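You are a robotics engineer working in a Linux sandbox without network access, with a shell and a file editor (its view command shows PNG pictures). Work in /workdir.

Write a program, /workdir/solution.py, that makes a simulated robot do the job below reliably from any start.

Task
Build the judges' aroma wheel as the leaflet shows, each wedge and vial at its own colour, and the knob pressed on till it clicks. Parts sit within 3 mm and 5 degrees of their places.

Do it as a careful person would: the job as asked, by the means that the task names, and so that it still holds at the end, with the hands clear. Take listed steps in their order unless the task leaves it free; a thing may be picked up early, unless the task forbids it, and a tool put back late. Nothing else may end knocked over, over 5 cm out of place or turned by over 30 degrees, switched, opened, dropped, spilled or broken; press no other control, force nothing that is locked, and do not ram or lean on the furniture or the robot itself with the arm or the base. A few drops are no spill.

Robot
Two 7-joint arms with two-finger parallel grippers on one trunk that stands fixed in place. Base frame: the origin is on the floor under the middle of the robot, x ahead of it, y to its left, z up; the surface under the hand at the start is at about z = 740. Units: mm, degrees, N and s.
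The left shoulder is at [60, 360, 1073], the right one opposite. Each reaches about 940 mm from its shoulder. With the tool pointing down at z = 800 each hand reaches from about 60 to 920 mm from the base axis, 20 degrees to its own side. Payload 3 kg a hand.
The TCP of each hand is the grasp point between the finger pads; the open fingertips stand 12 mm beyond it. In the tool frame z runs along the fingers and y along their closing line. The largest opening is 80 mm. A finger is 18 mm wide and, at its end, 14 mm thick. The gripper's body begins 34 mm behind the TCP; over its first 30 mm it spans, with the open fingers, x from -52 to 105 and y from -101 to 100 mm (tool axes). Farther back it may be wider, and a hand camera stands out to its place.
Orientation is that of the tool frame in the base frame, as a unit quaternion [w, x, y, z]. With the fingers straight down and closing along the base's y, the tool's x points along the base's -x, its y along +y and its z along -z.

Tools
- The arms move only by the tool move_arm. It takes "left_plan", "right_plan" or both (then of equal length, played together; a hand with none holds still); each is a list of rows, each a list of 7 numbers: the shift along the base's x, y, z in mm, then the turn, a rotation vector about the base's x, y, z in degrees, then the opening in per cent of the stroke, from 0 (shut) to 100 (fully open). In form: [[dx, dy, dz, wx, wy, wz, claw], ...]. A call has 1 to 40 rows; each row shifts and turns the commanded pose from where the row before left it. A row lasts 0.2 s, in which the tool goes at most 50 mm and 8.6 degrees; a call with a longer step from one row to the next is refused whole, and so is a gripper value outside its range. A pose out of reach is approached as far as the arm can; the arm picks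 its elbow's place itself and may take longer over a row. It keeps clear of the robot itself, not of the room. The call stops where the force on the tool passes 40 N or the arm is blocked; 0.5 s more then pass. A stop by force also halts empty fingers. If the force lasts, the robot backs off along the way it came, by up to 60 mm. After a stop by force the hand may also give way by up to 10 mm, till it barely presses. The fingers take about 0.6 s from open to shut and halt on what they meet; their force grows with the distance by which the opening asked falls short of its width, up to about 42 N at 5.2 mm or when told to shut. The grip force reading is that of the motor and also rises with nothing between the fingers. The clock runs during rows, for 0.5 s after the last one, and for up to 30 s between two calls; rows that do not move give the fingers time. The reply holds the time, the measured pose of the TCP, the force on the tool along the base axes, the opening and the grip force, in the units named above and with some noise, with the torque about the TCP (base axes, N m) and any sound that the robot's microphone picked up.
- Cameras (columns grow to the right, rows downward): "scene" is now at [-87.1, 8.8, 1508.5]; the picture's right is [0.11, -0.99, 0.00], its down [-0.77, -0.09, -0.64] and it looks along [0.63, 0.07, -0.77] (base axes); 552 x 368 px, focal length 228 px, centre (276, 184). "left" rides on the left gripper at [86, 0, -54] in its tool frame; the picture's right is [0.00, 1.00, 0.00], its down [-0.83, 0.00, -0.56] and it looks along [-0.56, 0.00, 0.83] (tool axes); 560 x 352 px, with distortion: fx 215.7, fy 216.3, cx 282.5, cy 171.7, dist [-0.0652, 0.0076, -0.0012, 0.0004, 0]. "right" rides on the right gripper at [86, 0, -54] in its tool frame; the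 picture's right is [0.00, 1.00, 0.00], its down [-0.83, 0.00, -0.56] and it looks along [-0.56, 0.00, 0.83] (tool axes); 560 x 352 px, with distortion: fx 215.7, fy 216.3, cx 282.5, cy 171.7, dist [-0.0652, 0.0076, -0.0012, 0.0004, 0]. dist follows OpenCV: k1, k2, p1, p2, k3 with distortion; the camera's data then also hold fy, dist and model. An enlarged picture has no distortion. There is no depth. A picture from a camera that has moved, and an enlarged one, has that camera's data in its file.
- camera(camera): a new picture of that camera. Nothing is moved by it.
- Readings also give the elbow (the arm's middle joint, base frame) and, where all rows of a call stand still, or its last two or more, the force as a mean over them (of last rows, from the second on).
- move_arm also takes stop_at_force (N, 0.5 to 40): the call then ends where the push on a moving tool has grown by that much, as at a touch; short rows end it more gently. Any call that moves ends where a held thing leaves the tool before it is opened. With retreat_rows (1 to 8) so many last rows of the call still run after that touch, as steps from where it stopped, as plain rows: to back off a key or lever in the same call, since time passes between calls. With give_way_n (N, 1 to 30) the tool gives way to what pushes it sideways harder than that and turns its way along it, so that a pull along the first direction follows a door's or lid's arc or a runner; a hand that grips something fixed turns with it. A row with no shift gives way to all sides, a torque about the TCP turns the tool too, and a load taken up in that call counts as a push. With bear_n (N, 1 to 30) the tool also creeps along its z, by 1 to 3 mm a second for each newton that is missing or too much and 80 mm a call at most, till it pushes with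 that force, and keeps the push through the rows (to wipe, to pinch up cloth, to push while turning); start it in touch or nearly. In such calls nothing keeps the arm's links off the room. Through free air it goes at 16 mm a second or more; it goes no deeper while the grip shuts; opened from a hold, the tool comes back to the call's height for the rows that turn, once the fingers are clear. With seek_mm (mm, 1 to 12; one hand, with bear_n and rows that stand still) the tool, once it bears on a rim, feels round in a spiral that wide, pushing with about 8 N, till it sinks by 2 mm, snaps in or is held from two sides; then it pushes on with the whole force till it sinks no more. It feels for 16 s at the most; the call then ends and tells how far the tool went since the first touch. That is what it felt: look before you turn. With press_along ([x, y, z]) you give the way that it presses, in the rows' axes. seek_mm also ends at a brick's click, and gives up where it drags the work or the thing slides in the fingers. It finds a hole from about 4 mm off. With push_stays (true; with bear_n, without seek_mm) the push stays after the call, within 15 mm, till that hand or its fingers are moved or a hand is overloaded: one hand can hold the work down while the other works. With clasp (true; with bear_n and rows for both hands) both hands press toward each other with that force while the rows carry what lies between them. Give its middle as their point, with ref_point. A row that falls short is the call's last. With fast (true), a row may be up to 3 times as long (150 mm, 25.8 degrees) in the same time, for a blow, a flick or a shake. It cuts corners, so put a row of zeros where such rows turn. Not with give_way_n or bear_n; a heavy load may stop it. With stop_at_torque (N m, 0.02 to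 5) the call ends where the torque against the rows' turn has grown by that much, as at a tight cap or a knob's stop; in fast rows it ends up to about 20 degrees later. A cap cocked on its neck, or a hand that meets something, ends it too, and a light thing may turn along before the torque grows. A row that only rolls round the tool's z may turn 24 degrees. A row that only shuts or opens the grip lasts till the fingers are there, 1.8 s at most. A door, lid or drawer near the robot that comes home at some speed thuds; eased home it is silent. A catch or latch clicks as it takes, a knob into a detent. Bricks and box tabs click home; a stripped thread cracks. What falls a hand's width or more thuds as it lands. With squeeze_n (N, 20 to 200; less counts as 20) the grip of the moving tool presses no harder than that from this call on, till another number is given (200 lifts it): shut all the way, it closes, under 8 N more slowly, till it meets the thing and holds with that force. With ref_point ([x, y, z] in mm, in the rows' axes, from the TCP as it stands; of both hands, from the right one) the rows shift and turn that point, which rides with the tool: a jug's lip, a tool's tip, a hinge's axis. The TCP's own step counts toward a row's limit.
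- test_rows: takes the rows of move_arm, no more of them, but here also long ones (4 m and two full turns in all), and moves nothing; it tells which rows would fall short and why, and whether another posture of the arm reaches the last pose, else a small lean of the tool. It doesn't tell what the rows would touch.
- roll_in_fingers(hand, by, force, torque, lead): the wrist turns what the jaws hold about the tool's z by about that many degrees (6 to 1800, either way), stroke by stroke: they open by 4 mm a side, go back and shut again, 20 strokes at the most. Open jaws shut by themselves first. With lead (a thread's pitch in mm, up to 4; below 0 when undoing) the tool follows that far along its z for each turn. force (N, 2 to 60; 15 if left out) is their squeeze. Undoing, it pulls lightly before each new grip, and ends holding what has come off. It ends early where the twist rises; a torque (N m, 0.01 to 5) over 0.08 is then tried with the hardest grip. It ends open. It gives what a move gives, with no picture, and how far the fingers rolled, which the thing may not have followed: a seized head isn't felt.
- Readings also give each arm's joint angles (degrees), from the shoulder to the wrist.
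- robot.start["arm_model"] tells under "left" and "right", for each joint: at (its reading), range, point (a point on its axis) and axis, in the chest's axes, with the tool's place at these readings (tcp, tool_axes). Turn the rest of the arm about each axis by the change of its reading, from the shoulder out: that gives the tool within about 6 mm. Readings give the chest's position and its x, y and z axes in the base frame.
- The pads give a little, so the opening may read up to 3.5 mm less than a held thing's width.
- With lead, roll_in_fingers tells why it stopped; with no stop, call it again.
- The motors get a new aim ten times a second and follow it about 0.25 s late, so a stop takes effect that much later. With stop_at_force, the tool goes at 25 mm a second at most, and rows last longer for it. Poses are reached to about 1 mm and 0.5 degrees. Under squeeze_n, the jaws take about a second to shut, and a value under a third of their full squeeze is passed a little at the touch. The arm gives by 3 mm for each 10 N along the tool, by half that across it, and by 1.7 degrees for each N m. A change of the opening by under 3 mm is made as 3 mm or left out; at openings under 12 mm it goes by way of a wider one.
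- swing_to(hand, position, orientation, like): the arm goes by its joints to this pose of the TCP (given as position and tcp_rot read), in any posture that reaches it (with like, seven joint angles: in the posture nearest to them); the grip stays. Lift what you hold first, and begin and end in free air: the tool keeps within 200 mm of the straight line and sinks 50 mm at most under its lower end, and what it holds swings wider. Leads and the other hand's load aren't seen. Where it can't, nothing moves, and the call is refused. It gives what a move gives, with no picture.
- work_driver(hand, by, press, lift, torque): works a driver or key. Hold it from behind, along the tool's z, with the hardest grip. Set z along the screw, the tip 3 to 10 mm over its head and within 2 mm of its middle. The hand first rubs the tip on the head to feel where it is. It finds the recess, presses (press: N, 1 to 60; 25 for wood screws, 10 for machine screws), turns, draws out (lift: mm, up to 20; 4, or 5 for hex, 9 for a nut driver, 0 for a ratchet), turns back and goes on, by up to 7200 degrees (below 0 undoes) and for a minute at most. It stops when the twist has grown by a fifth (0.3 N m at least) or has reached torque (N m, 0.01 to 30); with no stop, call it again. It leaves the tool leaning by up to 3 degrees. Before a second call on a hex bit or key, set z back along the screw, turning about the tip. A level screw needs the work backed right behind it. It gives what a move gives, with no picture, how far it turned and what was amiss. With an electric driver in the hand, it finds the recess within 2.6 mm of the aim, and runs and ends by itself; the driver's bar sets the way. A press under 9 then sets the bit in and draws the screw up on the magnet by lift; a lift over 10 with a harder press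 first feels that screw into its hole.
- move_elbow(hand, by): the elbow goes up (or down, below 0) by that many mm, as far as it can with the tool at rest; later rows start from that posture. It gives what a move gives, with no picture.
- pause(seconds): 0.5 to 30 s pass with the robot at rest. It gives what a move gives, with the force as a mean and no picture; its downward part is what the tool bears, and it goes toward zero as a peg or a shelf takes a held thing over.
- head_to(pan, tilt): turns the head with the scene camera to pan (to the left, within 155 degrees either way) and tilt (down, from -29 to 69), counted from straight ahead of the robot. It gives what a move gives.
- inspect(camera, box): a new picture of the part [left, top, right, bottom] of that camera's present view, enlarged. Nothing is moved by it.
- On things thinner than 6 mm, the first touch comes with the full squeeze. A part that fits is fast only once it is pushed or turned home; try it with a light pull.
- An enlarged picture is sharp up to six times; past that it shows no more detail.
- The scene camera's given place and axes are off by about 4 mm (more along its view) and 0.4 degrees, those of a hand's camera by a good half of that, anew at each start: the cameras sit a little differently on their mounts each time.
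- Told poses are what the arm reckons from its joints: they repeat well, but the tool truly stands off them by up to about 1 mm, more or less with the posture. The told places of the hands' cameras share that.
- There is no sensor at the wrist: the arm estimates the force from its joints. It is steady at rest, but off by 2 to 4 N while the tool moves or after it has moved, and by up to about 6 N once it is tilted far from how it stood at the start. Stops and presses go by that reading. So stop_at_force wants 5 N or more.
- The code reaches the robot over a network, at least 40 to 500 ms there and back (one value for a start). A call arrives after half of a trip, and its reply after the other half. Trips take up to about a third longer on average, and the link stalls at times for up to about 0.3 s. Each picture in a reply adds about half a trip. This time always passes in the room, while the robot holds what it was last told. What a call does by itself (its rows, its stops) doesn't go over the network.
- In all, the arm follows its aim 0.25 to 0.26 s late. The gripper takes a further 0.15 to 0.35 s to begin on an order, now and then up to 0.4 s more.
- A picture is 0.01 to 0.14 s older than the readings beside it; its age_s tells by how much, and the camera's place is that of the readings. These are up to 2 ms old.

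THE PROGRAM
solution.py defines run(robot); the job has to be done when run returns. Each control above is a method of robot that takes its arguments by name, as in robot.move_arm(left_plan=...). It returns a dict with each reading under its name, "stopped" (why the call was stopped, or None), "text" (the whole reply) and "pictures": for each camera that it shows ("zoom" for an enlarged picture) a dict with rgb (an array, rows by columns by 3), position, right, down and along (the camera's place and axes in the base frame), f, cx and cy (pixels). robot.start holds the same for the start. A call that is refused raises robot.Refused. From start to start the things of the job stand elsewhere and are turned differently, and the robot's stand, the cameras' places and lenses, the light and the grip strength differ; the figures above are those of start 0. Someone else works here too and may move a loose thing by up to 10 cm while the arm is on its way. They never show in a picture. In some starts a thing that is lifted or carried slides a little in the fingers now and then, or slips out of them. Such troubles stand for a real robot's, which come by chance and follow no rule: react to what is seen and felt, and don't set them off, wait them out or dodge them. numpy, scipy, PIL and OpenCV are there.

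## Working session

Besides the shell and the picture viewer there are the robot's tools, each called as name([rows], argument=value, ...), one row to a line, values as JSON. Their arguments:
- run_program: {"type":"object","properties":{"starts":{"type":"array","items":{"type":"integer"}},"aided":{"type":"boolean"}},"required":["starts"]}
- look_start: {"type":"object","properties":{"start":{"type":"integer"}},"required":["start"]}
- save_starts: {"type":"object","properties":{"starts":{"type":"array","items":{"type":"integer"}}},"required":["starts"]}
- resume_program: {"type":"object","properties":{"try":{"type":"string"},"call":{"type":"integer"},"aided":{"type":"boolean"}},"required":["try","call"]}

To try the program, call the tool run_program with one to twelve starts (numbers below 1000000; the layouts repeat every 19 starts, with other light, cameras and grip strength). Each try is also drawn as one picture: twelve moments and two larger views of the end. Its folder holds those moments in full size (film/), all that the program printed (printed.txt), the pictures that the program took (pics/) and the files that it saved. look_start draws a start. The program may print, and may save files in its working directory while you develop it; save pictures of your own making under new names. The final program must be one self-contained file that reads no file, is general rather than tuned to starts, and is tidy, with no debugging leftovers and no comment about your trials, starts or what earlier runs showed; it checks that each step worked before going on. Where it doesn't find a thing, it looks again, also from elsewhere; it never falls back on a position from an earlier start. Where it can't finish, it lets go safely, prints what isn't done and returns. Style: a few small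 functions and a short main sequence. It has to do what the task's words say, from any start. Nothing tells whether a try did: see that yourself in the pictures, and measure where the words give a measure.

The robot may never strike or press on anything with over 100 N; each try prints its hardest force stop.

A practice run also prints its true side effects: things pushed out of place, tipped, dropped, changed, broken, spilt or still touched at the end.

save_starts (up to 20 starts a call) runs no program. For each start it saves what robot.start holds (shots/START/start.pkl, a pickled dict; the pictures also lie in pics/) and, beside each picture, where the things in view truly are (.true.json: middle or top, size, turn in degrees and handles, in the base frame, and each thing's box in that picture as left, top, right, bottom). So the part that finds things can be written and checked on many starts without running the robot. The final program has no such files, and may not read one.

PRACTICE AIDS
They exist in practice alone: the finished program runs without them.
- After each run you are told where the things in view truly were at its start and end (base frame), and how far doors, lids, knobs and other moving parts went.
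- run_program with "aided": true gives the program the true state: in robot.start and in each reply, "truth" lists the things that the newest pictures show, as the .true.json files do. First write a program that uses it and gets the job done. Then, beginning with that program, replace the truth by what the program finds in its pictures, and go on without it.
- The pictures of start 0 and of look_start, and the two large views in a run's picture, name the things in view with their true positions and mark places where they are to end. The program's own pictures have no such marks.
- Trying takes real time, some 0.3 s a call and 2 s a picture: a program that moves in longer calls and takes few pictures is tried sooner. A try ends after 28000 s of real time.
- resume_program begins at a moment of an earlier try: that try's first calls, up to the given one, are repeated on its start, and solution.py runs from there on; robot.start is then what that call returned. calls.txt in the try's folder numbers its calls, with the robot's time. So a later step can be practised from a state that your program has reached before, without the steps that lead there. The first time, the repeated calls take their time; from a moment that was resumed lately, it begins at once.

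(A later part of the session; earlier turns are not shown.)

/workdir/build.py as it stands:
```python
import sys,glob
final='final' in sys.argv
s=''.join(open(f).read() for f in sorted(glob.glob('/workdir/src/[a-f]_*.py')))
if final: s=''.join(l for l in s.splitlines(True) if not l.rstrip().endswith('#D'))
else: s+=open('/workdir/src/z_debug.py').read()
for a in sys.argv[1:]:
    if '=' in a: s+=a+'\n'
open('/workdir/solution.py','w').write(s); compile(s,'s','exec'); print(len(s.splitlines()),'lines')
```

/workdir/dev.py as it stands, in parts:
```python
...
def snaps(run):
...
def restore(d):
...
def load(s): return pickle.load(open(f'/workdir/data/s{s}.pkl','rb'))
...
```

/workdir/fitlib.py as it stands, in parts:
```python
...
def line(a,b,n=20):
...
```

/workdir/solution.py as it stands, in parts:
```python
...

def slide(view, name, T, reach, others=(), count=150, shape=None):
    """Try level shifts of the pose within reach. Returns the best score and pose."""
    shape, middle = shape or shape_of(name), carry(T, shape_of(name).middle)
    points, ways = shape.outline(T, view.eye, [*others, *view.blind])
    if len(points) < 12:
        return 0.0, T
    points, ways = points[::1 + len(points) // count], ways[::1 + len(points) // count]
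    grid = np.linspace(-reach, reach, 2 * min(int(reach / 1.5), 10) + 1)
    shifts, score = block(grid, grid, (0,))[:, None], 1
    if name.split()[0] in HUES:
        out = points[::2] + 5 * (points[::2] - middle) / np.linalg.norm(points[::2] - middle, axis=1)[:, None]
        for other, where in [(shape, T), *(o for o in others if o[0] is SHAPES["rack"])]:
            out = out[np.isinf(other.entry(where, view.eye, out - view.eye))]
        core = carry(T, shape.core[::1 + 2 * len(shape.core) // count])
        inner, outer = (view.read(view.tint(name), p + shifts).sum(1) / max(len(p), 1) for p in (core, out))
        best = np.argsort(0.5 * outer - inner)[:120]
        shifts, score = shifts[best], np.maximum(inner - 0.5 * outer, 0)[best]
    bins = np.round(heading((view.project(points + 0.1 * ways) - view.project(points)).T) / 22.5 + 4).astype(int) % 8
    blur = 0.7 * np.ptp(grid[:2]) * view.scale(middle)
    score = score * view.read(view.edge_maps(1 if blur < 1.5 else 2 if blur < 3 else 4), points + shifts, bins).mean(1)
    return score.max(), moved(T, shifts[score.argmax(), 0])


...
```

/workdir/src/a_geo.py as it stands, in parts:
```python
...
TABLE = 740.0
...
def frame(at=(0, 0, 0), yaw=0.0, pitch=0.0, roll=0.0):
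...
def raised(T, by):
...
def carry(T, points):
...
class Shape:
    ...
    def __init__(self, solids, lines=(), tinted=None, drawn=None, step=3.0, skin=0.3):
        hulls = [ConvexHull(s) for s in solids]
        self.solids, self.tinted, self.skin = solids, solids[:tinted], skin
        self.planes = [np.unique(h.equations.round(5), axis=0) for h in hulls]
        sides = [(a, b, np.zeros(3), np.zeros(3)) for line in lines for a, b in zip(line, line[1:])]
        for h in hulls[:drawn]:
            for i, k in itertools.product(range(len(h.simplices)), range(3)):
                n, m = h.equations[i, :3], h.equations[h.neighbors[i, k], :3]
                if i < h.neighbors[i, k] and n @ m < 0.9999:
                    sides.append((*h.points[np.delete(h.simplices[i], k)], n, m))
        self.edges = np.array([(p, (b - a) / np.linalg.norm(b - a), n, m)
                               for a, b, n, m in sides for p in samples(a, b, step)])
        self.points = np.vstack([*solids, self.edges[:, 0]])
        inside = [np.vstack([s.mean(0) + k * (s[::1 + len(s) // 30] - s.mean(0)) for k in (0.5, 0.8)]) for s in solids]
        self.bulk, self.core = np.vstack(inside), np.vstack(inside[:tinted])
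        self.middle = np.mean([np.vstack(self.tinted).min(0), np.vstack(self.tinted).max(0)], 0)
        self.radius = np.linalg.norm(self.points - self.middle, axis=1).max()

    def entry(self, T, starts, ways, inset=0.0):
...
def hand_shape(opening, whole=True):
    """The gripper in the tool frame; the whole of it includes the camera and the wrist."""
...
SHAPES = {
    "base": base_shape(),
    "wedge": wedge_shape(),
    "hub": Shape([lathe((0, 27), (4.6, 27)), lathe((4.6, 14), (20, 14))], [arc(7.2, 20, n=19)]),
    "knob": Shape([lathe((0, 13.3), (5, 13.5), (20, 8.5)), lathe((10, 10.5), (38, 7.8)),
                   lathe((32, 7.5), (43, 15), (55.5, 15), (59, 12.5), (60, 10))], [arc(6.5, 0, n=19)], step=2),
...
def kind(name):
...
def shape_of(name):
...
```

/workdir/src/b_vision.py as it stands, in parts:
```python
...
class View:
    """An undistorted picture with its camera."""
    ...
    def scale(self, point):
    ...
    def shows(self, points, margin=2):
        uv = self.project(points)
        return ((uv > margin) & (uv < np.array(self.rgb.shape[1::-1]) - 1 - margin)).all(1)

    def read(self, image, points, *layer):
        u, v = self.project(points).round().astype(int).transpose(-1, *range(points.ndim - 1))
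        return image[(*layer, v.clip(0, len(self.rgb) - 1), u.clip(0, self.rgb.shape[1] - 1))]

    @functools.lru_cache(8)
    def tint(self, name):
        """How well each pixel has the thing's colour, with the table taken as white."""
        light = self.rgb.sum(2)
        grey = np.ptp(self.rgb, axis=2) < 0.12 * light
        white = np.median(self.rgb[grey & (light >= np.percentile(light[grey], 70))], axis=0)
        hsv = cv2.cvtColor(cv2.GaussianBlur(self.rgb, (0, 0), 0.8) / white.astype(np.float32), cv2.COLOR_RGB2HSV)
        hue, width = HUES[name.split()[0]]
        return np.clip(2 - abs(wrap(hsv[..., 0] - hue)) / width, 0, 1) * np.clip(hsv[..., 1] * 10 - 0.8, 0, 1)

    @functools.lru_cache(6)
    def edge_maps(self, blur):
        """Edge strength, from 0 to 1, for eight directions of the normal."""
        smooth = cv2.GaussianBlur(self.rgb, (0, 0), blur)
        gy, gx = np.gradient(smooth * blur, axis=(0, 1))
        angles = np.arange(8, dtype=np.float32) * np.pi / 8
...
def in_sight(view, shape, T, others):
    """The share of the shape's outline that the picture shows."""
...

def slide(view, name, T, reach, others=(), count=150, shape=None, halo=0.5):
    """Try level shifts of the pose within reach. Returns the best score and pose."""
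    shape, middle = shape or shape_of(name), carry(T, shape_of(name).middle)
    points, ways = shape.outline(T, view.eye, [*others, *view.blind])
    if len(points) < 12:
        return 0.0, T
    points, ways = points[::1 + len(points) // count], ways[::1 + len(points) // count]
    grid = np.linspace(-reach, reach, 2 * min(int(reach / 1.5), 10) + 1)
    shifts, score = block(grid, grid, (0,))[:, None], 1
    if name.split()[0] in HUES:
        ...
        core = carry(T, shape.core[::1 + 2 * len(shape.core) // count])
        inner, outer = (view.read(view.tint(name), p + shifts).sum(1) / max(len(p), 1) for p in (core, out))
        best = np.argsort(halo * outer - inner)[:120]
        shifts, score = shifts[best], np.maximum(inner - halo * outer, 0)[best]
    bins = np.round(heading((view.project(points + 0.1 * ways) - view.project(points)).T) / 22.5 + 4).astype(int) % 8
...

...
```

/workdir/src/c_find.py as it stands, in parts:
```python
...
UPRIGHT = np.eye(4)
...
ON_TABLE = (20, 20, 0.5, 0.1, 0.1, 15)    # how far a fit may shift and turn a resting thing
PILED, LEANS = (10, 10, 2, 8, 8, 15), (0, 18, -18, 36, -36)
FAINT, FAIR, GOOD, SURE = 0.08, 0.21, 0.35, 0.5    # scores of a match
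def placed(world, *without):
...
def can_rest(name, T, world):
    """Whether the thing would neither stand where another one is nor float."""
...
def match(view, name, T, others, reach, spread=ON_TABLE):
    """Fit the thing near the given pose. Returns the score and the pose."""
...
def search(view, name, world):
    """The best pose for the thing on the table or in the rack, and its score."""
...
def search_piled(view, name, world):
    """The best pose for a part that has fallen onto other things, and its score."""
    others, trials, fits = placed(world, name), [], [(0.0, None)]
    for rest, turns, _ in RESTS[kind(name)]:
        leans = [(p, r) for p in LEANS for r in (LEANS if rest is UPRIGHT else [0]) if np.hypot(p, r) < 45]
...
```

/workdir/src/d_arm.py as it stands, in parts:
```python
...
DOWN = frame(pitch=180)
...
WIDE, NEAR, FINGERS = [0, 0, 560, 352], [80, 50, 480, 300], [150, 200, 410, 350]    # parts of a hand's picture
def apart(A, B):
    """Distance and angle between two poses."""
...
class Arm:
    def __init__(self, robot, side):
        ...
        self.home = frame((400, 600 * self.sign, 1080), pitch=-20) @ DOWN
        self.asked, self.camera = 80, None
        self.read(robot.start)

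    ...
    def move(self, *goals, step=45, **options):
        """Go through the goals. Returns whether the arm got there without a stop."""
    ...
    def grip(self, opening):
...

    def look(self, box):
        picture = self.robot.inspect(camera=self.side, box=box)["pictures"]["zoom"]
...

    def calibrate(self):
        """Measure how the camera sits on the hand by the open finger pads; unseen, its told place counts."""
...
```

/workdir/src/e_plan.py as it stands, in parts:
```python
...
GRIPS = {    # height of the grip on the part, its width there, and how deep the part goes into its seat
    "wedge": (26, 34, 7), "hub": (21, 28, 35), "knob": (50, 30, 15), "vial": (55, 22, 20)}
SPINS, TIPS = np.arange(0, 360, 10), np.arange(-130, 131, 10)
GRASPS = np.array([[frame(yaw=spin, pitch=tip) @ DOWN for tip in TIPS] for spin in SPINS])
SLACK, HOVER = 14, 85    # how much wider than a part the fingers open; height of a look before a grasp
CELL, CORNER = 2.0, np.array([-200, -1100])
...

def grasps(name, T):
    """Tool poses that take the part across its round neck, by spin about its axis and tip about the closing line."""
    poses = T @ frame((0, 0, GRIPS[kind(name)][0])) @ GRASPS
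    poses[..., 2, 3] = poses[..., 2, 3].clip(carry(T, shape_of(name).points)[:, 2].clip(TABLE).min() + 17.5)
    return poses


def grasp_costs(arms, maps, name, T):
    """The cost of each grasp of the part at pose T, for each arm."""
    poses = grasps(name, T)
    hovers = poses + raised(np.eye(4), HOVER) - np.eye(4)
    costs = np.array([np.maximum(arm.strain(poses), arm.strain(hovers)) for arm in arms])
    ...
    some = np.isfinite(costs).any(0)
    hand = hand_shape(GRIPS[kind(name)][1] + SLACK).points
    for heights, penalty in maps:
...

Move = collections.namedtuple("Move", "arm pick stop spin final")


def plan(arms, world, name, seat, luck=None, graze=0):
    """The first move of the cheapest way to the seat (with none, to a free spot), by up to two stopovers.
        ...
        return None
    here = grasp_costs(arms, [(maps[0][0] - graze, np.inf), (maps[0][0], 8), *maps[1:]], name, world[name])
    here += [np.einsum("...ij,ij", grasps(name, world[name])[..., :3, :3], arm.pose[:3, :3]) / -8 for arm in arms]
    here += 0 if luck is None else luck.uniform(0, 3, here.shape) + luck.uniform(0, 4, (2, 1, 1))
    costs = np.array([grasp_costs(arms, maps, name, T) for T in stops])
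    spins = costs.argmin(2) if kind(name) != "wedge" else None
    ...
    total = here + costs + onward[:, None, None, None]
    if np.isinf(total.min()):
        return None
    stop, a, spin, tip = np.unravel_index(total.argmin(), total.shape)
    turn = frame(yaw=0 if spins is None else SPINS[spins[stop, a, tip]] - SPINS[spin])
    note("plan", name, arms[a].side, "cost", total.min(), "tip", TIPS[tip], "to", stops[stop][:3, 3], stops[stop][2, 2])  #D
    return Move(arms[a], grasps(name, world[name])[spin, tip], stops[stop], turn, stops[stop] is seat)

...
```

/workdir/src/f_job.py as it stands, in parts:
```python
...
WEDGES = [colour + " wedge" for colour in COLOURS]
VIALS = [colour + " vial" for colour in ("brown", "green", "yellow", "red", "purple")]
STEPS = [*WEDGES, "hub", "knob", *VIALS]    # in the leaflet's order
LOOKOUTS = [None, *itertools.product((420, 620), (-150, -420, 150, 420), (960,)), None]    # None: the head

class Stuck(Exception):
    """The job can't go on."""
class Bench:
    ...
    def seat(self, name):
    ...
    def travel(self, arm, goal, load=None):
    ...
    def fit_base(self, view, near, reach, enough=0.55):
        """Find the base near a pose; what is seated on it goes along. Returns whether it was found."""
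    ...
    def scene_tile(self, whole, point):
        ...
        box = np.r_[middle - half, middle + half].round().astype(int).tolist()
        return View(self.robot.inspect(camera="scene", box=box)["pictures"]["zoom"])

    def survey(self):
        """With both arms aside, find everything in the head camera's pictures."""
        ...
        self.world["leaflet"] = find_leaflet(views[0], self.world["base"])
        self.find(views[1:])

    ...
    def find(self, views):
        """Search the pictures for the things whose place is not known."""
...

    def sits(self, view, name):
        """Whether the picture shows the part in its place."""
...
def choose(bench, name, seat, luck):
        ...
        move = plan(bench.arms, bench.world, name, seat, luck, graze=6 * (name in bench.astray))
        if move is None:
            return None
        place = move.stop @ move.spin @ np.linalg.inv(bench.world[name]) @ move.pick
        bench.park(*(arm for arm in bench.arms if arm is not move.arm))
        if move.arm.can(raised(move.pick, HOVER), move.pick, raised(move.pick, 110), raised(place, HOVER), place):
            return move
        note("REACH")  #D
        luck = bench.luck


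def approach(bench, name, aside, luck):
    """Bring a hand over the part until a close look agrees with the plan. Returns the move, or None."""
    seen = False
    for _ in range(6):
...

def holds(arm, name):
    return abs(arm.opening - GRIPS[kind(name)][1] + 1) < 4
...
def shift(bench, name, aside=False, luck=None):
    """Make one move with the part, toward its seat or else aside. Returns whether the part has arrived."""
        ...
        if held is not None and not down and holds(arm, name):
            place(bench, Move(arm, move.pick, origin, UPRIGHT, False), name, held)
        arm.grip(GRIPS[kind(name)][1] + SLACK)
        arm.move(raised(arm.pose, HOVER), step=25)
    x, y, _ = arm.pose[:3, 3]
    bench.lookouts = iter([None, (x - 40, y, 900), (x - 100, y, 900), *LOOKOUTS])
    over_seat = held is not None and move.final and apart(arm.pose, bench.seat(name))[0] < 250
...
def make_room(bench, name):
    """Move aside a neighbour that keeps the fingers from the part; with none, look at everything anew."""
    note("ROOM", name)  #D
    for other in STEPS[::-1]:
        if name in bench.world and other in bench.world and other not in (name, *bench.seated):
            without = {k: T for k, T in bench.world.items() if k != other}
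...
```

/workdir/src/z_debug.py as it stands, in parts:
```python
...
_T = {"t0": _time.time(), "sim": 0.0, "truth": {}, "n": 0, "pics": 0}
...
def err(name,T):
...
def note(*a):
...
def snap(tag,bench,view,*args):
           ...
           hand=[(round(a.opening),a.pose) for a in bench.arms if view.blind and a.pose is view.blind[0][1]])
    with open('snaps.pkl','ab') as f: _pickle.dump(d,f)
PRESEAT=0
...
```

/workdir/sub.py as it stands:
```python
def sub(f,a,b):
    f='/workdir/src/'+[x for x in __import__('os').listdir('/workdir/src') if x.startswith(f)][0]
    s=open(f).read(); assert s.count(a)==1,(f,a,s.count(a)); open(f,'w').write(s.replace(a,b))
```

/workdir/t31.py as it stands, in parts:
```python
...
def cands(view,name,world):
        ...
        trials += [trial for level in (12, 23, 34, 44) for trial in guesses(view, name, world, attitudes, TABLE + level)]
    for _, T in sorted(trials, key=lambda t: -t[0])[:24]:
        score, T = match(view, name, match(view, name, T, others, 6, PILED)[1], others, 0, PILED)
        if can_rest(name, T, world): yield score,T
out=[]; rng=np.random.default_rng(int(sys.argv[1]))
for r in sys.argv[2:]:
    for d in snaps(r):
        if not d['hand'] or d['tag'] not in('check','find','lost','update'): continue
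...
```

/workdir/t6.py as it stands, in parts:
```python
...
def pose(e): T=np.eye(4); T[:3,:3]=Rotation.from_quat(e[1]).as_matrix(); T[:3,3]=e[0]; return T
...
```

```bash
cd /workdir && python - <<'E'
import pickle,glob
d=pickle.load(open(glob.glob('shots/1/start.pkl')[0],'rb')); print({k:(v if k!='rgb' else v.shape) for k,v in d['pictures']['left'].items()})
from sub import sub
# vision: drop the halo experiment, let close-ups inherit the white
sub('b','count=150, shape=None, halo=0.5)','count=150, shape=None)')
sub('b','''np.argsort(halo * outer - inner)''','''np.argsort(0.5 * outer - inner)''')
sub('b','''inner - halo * outer''','''inner - 0.5 * outer''')
sub('b','''    @functools.lru_cache(8)
    def tint(self, name):
        """How well each pixel has the thing's colour, with the table taken as white."""
        light = self.rgb.sum(2)
        grey = np.ptp(self.rgb, axis=2) < 0.12 * light
        white = np.median(self.rgb[grey & (light >= np.percentile(light[grey], 70))], axis=0)
        hsv = cv2.cvtColor(cv2.GaussianBlur(self.rgb, (0, 0), 0.8) / white.astype(np.float32), cv2.COLOR_RGB2HSV)
''','''    @functools.cached_property
    def white(self):
        """The colour of the table."""
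        light = self.rgb.sum(2)
        grey = (np.ptp(self.rgb, axis=2) < 0.12 * light) | (light == light.max())
        return np.median(self.rgb[grey & (light >= np.percentile(light[grey], 70))], axis=0).astype(np.float32)

    @functools.lru_cache(8)
    def tint(self, name):
        """How well each pixel has the thing's colour."""
        hsv = cv2.cvtColor(cv2.GaussianBlur(self.rgb, (0, 0), 0.8) / self.white, cv2.COLOR_RGB2HSV)
''')
sub('c','''    """The best pose for a part that has fallen onto other things, and its score."""
    others, trials, fits = placed(world, name), [], [(0.0, None)]
''','''    """Likely poses for a part that has fallen onto other things, best first."""
    others, trials = placed(world, name), []
''')
sub('c','''    for _, T in sorted(trials, key=lambda t: -t[0])[:24]:
        score, T = match(view, name, match(view, name, T, others, 6, PILED)[1], others, 0, PILED)
        if can_rest(name, T, world):
            fits.append((0.9 * score, T))
    return max(fits, key=lambda f: f[0])
''','''    fits = [match(view, name, T, others, 6, PILED) for _, T in sorted(trials, key=lambda t: -t[0])[:30]]
    return [T for score, T in sorted(fits, key=lambda f: -f[0])[:15] if score > FAINT]
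''')
sub('d','''        self.asked, self.camera = 80, None
''','''        self.lens, self.camera = robot.start["pictures"][side], None
        self.asked = self.width = 80    # the opening asked for, and the width of the part to be held
''')
sub('d','''    def calibrate(self):''','''    def close_up(self, points):
        """An enlarged picture of the place of these points."""
        x, y, z = carry(np.linalg.inv(self.pose @ self.camera), points).T
        bend = np.polyval([*self.lens["dist"][1::-1], 1], (x ** 2 + y ** 2) / z ** 2)
        uv = (self.lens["f"] * bend * [x, y] / z).T + [self.lens["cx"], self.lens["cy"]]
        size = np.array(WIDE[2:])
        half = size * np.clip(0.85 * (np.ptp(uv, axis=0) / size).max(), 0.1, 0.5)
        middle = ((uv.min(0) + uv.max(0)) / 2).clip(half, size - half)
        return self.look(np.r_[middle - half, middle + half].round().astype(int).tolist())

    def calibrate(self):''')
sub('d','''    def look(self, box):''','''    def holds(self):
        return abs(self.opening - self.width + 1) < 4

    def look(self, box):''')
# planning with end grasps
sub('e','''SLACK, HOVER''','''ENDWISE = np.array([[frame(yaw=spin, roll=roll) @ frame((aside, 0, 0)) for roll in (90, -90) for aside in (0, -4, 4)]
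                    for spin in SPINS])
SLACK, HOVER''')
sub('e','''def grasps(name, T):
    """Tool poses that take the part across its round neck, by spin about its axis and tip about the closing line."""
    poses = T @ frame((0, 0, GRIPS[kind(name)][0])) @ GRASPS
    poses[..., 2, 3] = poses[..., 2, 3].clip(carry(T, shape_of(name).points)[:, 2].clip(TABLE).min() + 17.5)
    return poses


def grasp_costs(arms, maps, name, T):
    """The cost of each grasp of the part at pose T, for each arm."""
    poses = grasps(name, T)
''','''def grasps(name, T, endwise):
    """Tool poses that take the part across its neck or else by its ends, for each spin about its axis; its width."""
    height, width = (shape_of(name).length / 2, shape_of(name).length) if endwise else GRIPS[kind(name)][:2]
    poses = T @ frame((0, 0, height)) @ (ENDWISE if endwise else GRASPS)
    poses[..., 2, 3] = poses[..., 2, 3].clip(carry(T, shape_of(name).points)[:, 2].clip(TABLE).min() + 17.5)
    return poses, width


def grasp_costs(arms, maps, poses, width):
    """The cost of each grasp for each arm."""
''')
sub('e','hand_shape(GRIPS[kind(name)][1] + SLACK)','hand_shape(width + SLACK)')
sub('e','"arm pick stop spin final"','"arm pick width stop spin final"')
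sub('e','luck=None, graze=0):','luck=None, graze=0, endwise=False):')
sub('e','''    here = grasp_costs(arms, [(maps[0][0] - graze, np.inf), (maps[0][0], 8), *maps[1:]], name, world[name])
    here += [np.einsum("...ij,ij", grasps(name, world[name])[..., :3, :3], arm.pose[:3, :3]) / -8 for arm in arms]
''','''    picks, width = grasps(name, world[name], endwise)
    here = grasp_costs(arms, [(maps[0][0] - graze, np.inf), (maps[0][0], 8), *maps[1:]], picks, width)
    here += [np.einsum("...ij,ij", picks[..., :3, :3], arm.pose[:3, :3]) / -8 for arm in arms]
''')
sub('e','grasp_costs(arms, maps, name, T) for T in stops','grasp_costs(arms, maps, *grasps(name, T, endwise)) for T in stops')
sub('e','''    if np.isinf(total.min()):
        return None
''','''    if np.isinf(total.min()):
        cramped = seat is None and not endwise and abs(world[name][2, 2]) < 0.5
        return plan(arms, world, name, None, luck, graze, endwise=True) if cramped else None
''')
sub('e','''"tip", TIPS[tip], "to"''','''"tip", TIPS[tip], "ENDWISE"*endwise, "to"''')
sub('e','grasps(name, world[name])[spin, tip], stops[stop]','picks[spin, tip], width, stops[stop]')
sub('a','''        self.radius = np.linalg.norm(self.points - self.middle, axis=1).max()
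''','''        self.radius, self.length = np.linalg.norm(self.points - self.middle, axis=1).max(), self.points[:, 2].max()
''')
# the bench
s=open('src/f_job.py').read()
a=s.index('        self.find(views[1:])'); b=s.index('    def sits(')
s=s[:a]+'''        [snap("find", self, view) for view in views[1:]]  #D
        for name in sorted((*WEDGES, "rack", *VIALS, "hub", "knob"), key=self.astray.__contains__):
            if name not in self.world:
                score, T = max((search(view, name, self.world) for view in views[1:]), key=lambda f: f[0])
                note("find", name, score, err(name, T))  #D
                if score > FAIR:
                    self.world[name] = T

    def overlook(self, name, x, y, z=900):
        """Look for the thing from above this spot with a hand's camera. Returns whether the hand got there."""
        arm = self.arms[int(y > 0)]
        there = self.travel(arm, frame((x - 40, y, z)) @ DOWN)
        self.update(arm, name)
        return there

    def hunt(self, name):
        """Look for a lost thing with the head camera and from above."""
        note("HUNT", name)  #D
        self.astray.add(name)
        for spot in self.lookouts:
            self.survey() if spot is None else self.overlook(name, *spot)
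            if name in self.world:
                return
        raise Stuck(f"the {name} is not to be found")

    def hiding(self, name):
        """What may hide parts of a thing: the others, and the base up to its rim."""
        return [*placed(self.world, name), (SHAPES["base"], raised(self.world["base"], 7.5))]

    def follow(self, view, name, thorough):
        """Fit the thing where it was, or else where the picture shows it. Returns the score and the pose."""
        fits = [match(view, name, self.world[name], self.hiding(name), reach) for reach in (3, 20) if name in self.world]
        score, T = max(fits, key=lambda f: f[0], default=(0.0, None))
        if thorough or score < FAIR:
            elsewhere = search(view, name, self.world)
            return elsewhere if elsewhere[0] > max(score, FAIR * bool(fits)) else (score, T)
        return score, T

    def examine(self, arm, view, name, poses, spread):
        """Try the poses, also end over end, in enlarged pictures. Returns the best score and pose."""
        shape, close_ups, fits = shape_of(name), [], [(0.0, None)]
        flips = [UPRIGHT, frame((0, 0, shape.length), pitch=180)] if kind(name) in ("vial", "knob") else [UPRIGHT]
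        for T in poses:
            points = carry(T, shape.points)
            if view.shows(points).mean() < 0.6:
                continue
            close_up = next((c for c in close_ups if c.shows(points[view.shows(points, 15)]).all()), None)
            if close_up is None:
                close_ups.append(close_up := arm.close_up(points[view.shows(points)]))
                close_up.white = view.white
                snap("zoom", self, close_up, name, view.white)  #D
            for flip in flips:
                score, fit = match(close_up, name, T @ flip, self.hiding(name), 3, spread)
                fits.append((score * can_rest(name, fit, self.world), fit))
        [note("  exam", "table" if spread is ON_TABLE else "piled", name, f[0], err(name, f[1])) for f in sorted(fits[1:], key=lambda f: -f[0])[:2]]  #D
        return max(fits, key=lambda f: f[0])

    def update(self, arm, wanted):
        """Bring the places of the wanted part and of the things near a hand's camera up to date."""
        view = arm.look(WIDE)
        snap("update", self, view, wanted)  #D
        if apart(self.world.get(wanted, arm.pose), self.world["base"])[0] < (150 if wanted in self.world else 280):
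            self.fit_base(view, self.world["base"], 18)
        for name, T in list(self.world.items()):
            if name not in (wanted, "base", "leaflet", *self.seated) and view.scale(T[:3, 3]) > 0.6:
                if in_sight(view, shape_of(name), T, self.hiding(name)) > 0.6:
                    score, T = self.follow(view, name, thorough=False)
                    note("   near", name, score, err(name, T))  #D
                    self.world[name] = T if score > FAIR else self.world[name]
        score, T = self.follow(view, wanted, thorough=True)
        note("update", wanted, score, err(wanted, T))  #D
        if wanted in self.astray or score < FAIR or T[2, 2] < 0.9:
            score, T = self.examine(arm, view, wanted, [T] if score > FAINT else [], ON_TABLE)
            if wanted in self.astray and score < GOOD:
                poses = [self.world[wanted]] if wanted in self.world else []
                piled = self.examine(arm, view, wanted, poses + search_piled(view, wanted, self.world), PILED)
                score, T = piled if 0.8 * piled[0] > score else (score, T)
        self.world.pop(wanted, None)
        if score > (0.16 if wanted in self.astray else FAINT):
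            self.world[wanted] = T

'''+s[b:]
open('src/f_job.py','w').write(s)
sub('f','itertools.product((420, 620),','itertools.product((460, 660),')
sub('f','''        if move is None:
            return None
        distance, angle = apart(move.arm.pose, raised(move.pick, HOVER))
        if seen and distance < 30 and angle < 45:
            return move
        move.arm.asked, luck = GRIPS[kind(name)][1] + SLACK, None
        seen = bench.travel(move.arm, raised(move.pick, HOVER))
        bench.update(move.arm.look(WIDE), name)


def holds(arm, name):
    return abs(arm.opening - GRIPS[kind(name)][1] + 1) < 4
''','''        if move is None:
            if seen:
                return None
            seen = bench.overlook(name, *bench.world[name][:2, 3])
            continue
        arm = move.arm
        distance, angle = apart(arm.pose, raised(move.pick, HOVER))
        arm.width, arm.asked, luck = move.width, move.width + SLACK, None
        if seen and distance < 30 and angle < 45:
            return move
        seen = bench.travel(arm, raised(move.pick, HOVER))
        bench.update(arm, name)
''')
s=open('src/f_job.py').read().replace('holds(arm, name)','arm.holds()'); open('src/f_job.py','w').write(s)
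sub('f','Move(arm, move.pick, origin, UPRIGHT, False)','move._replace(stop=origin, spin=UPRIGHT, final=False)')
sub('f','arm.grip(GRIPS[kind(name)][1] + SLACK)','arm.grip(move.width + SLACK)')
sub('f','iter([None, (x - 40, y, 900), (x - 100, y, 900), *LOOKOUTS])','iter([None, (x, y), (x - 60, y), *LOOKOUTS])')
sub('f','''    """Move aside a neighbour that keeps the fingers from the part; with none, look at everything anew."""
    note("ROOM", name)  #D
    for other in STEPS[::-1]:
''','''    """Move the cramped part to a free spot, or else a neighbour that is in the way; with none, look again."""
    note("ROOM", name)  #D
    if name in bench.world and plan(bench.arms, bench.world, name, None, graze=6) and shift(bench, name, aside=True):
        return
    for other in STEPS[::-1]:
''')
sub('z',"snaps.pkl','ab')","snaps.pkl','ab')")
E
grep -n "holds" src/f_job.py | wc -l; sed -n '/^def choose/,/^def pick/p' src/f_job.py | head -20
```

```text
{'position': array([ 503.1,  309.6, 1122. ]), 'right': array([-6.e-04,  1.e+00,  2.e-04]), 'down': array([8.272e-01, 4.000e-04, 5.620e-01]), 'along': array([ 5.620e-01,  5.000e-04, -8.272e-01]), 'f': 215.7, 'cx': 282.5, 'cy': 171.7, 'fy': 216.3, 'dist': array([-0.0652,  0.0076, -0.0012,  0.0004,  0.    ]), 'model': 'radial', 'age_s': 0.025, 'rgb': (352, 560, 3)}
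7
def choose(bench, name, seat, luck):
    """A move for the part which the robot itself finds in reach."""
    for _ in range(8):
        move = plan(bench.arms, bench.world, name, seat, luck, graze=6 * (name in bench.astray))
        if move is None:
            return None
        place = move.stop @ move.spin @ np.linalg.inv(bench.world[name]) @ move.pick
        bench.park(*(arm for arm in bench.arms if arm is not move.arm))
        if move.arm.can(raised(move.pick, HOVER), move.pick, raised(move.pick, 110), raised(place, HOVER), place):
            return move
        note("REACH")  #D
        luck = bench.luck


def approach(bench, name, aside, luck):
    """Bring a hand over the part until a close look agrees with the plan. Returns the move, or None."""
    seen = False
    for _ in range(6):
        if name not in bench.world:
            bench.hunt(name)
```

```bash
cd /workdir && python - <<'E'
import pickle,glob,json
S=set()
for f in glob.glob('runs/0*/pics/000_left.json')+glob.glob('runs/0*/pics/000_right.json'):
    d=json.load(open(f)); S.add((d.get('model'),round(d['f']),round(d['cx']),tuple(round(x,2) for x in d.get('dist',()))))
print(len(S),sorted(S,key=str)[:4],sorted(S,key=str)[-4:],{s[0] for s in S})
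from sub import sub
s=open('src/f_job.py').read()
a=s.index('    def follow('); b=s.index('    def examine(')
s=s[:a]+'''    def follow(self, view, name, enough):
        """Fits of the thing where it was and, unless those score enough, anywhere in the picture; best first."""
        fits = [match(view, name, self.world[name], self.hiding(name), reach) for reach in (3, 20) if name in self.world]
        if all(score < enough for score, _ in fits):
            fits.append(search(view, name, self.world))
        return sorted(fits, key=lambda f: -f[0])

'''+s[b:]
open('src/f_job.py','w').write(s)
sub('f','''        if apart(self.world.get(wanted, arm.pose), self.world["base"])[0] < (150 if wanted in self.world else 280):
''','''        if wanted in self.world and apart(self.world[wanted], self.world["base"])[0] < 150:
''')
sub('f','self.follow(view, name, thorough=False)','self.follow(view, name, FAIR)[0]')
sub('f','''        score, T = self.follow(view, wanted, thorough=True)
''','''        fits = self.follow(view, wanted, 1)
        score, T = fits[0]
''')
sub('f','[T] if score > FAINT else [], ON_TABLE','[T for score, T in fits if score > FAINT], ON_TABLE')
E
cat > t33.py <<'E'
# offline: update with a fake arm whose close-ups are cut from the wide picture
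from dev import *
import dev
class Fake(Arm):
    def __init__(s,v): s.v=v; s.pose=v.pose; s.camera=np.eye(4); s.lens=dict(f=v.f,cx=v.centre[0]+.5,cy=v.centre[1]+.5,dist=np.zeros(5))
    def look(s,box):
        if box==WIDE: return s.v
        l,t,r,b=box; k=560/(r-l); im=cv2.resize(s.v.rgb[t:b,l:r],None,fx=k,fy=k,interpolation=cv2.INTER_CUBIC).clip(0,255)
        return View(dict(rgb=im,f=s.v.f*k,cx=(s.v.centre[0]+.5-l)*k,cy=(s.v.centre[1]+.5-t)*k),s.v.pose,s.v.blind)
if __name__=='__main__':
  for a in sys.argv[1:]:
    r,n,name=a.split(':')
    for d in snaps(r):
        if d['n']==int(n) and d['tag']!='zoom':
            b,v=restore(d); b.astray.add(name); t=time.time(); b.update(Fake(v),name); print(a,'=>',err(name,b.world.get(name)),'%.1fs'%(time.time()-t))
            A=[Arm(type('R',(),{'start':{**{s+k:x for s in('left','right') for k,x in {'_tcp_rot':[0,0,1,0],'_position':[500,0,1000],'_opening':80,'_joint angles':[0]*7}.items()},'pictures':{'left':0,'right':0}}}),s) for s in('right','left')]
            if name in b.world: print(bool(plan(A,b.world,name,b.seat(name),graze=6)),bool(plan(A,b.world,name,None,graze=6)))
E
python t33.py "020_start55:247:green vial" "020_start61:248:green vial" "017_start31:254:purple vial" 020_start57:159:knob 2>&1 | grep -v "near\|base" | cut -c1-150
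```

```text
1 [('radial', 216, 282, (-0.07, 0.01, -0.0, 0.0, 0))] [('radial', 216, 282, (-0.07, 0.01, -0.0, 0.0, 0))] {'radial'}
[247 0s 1r] update green vial 0.23 at [ 557.2 -458.1  740. ] up1.00 h-1 ERR [-1.8 -0.1 -0. ] tilt180
[247 0s 1r]   exam table green vial 0.18 at [ 557.3 -458.   740. ] up1.00 h3 ERR [-1.7 -0.  -0. ] tilt180
[247 0s 1r]   exam table green vial 0.16 at [ 559.  -459.1  802. ] up-1.00 h180 ERR [ 0.  -1.1 -0. ] tilt180
[247 0s 5r]   exam piled green vial 0.15 at [ 598.2 -493.7  757. ] up0.52 h137 ERR [ 19.9 -17.5   2.1] tilt180
[247 0s 5r]   exam piled green vial 0.12 at [ 591.1 -490.9  766.8] up0.53 h134 ERR [ 13.8 -14.1  12.4] tilt180
020_start55:247:green vial => at [ 557.3 -458.   740. ] up1.00 h3 ERR [-1.7 -0.  -0. ] tilt180 5.4s
[247 0s 6r] plan green vial right cost 0.63 tip 0  to [ 712.04 -113.48  764.05] 1.00
[247 0s 6r] plan green vial right cost 0.63 tip 0  to [509.97  89.42 740.  ] 1.00
True True
[248 0s 8r] update green vial 0.25 at [ 443.5 -360.4  750.8] up0.01 h122 ERR [ 0.2 -1.  -0. ] tilt90
[248 0s 8r]   exam table green vial 0.21 at [ 443.6 -360.6  750.8] up0.01 h122 ERR [ 0.3 -1.3 -0. ] tilt90
[248 0s 8r]   exam table green vial 0.09 at [ 409.7 -306.2  751.1] up-0.01 h-56 ERR [-0.1  1.  -0.1] tilt90
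[248 0s 16r]   exam piled green vial 0.20 at [ 443.5 -360.9  754.9] up-0.09 h121 ERR [ 0.4 -1.6  1. ] tilt90
[248 0s 16r]   exam piled green vial 0.17 at [ 443.1 -359.7  752.2] up0.18 h123 ERR [-0.3 -0.9  6.7] tilt90
020_start61:248:green vial => at [ 443.6 -360.6  750.8] up0.01 h122 ERR [ 0.3 -1.3 -0. ] tilt90 9.6s
[248 0s 16r] plan green vial right cost 0.83 tip -120 ENDWISE to [370.2  -29.83 750.64] 0.01
False True
[254 0s 17r] update purple vial 0.13 at [ 569.6 -321.1  740. ] up1.00 h-0 ERR [-24.4  39.9  -2. ] tilt90
[254 0s 17r]   exam table purple vial 0.04 at [ 570.7 -322.1  740. ] up1.00 h-1 ERR [-23.3  38.9  -2. ] tilt90
[254 0s 17r]   exam table purple vial 0.00 at [ 572.2 -322.8  802. ] up-1.00 h180 ERR [-21.8  38.2  -2. ] tilt90
[254 0s 24r]   exam piled purple vial 0.18 at [ 617.2 -353.6  753.9] up0.58 h145 ERR [ 2.4 21.9 -1.2] tilt90
[254 0s 24r]   exam piled purple vial 0.17 at [ 603.9 -343.1  763.3] up0.58 h146 ERR [-11.   31.9   8.3] tilt90
017_start31:254:purple vial => at [ 617.2 -353.6  753.9] up0.58 h145 ERR [ 2.4 21.9 -1.2] tilt90 7.9s
[254 0s 24r] plan purple vial left cost 8.79 tip 20  to [598.66 -65.77 763.  ] 1.00
[254 0s 25r] plan purple vial right cost 2.34 tip 60  to [376.83  19.82 750.64] 0.01
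True True
[159 0s 26r] update knob 0.29 at [ 813.9 -164.6  753.4] up0.03 h179 ERR [ 7.9 -3.  -6.7] tilt105
[159 0s 26r]   exam table knob 0.14 at [ 813.2 -164.8  753.4] up0.03 h178 ERR [ 7.3 -2.9 -6.7] tilt105
[159 0s 26r]   exam table knob 0.06 at [ 755.3 -164.9  755.2] up-0.03 h-1 ERR [ 9.3 -4.6 -6.7] tilt105
[159 0s 32r]   exam piled knob 0.29 at [ 804.  -157.8  771.4] up-0.29 h-174 ERR [-0.6  0.4  1.9] tilt105
[159 0s 32r]   exam piled knob 0.29 at [ 804.1 -158.   771.2] up-0.28 h-175 ERR [-0.6  0.3  1.9] tilt105
020_start57:159:knob => at [ 804.  -157.8  771.4] up-0.29 h-174 ERR [-0.6  0.4  1.9] tilt105 7.4s
[159 0s 32r] plan knob right cost 14.26 tip 100  to [354.78 -94.9  752.51] 0.03
[159 0s 33r] plan knob right cost -0.04 tip 100  to [444.8  265.1  752.51] 0.03
True True
```

```bash
cd /workdir && cat >> src/z_debug.py <<'E'

FLIP=0; _F=frame((0,0,62),pitch=180); _update=Bench.update
def _flipupdate(s,arm,wanted):
    if kind(wanted)=='vial' and 'rng' in _T and wanted not in _T.setdefault('asked',set()) and wanted in s.world:
        _T['asked'].add(wanted)
        if 'flip' not in _T and s.world[wanted][2,3]<742 and wanted==[n for n in STEPS if n not in s.seated][0] and _T['rng'].random()<FLIP: _T['flip']=wanted; _T['sab'].add(wanted); note('SABOTAGE FLIP',wanted)
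    if _T.get('flip')==wanted and _T.get('flipped') and wanted in s.world: s.world[wanted]=s.world[wanted]@_F
    _update(s,arm,wanted)
    if _T.get('flip')==wanted and wanted in s.world:
        if _T['truth'][wanted]['tilt']>170: _T['flip']=None; _T['mark']=_T['n']; note('SABOTAGE FLIPPED',wanted)
        else: s.world[wanted]=s.world[wanted]@_F; _T['flipped']=True
Bench.update=_flipupdate
E
python build.py LIMIT=150 SAB=0.45 SABLOW=.1 SABHIGH=.85 "SABK=('vial','knob','hub')" FLIP=.2
```

```text
1111 lines
```

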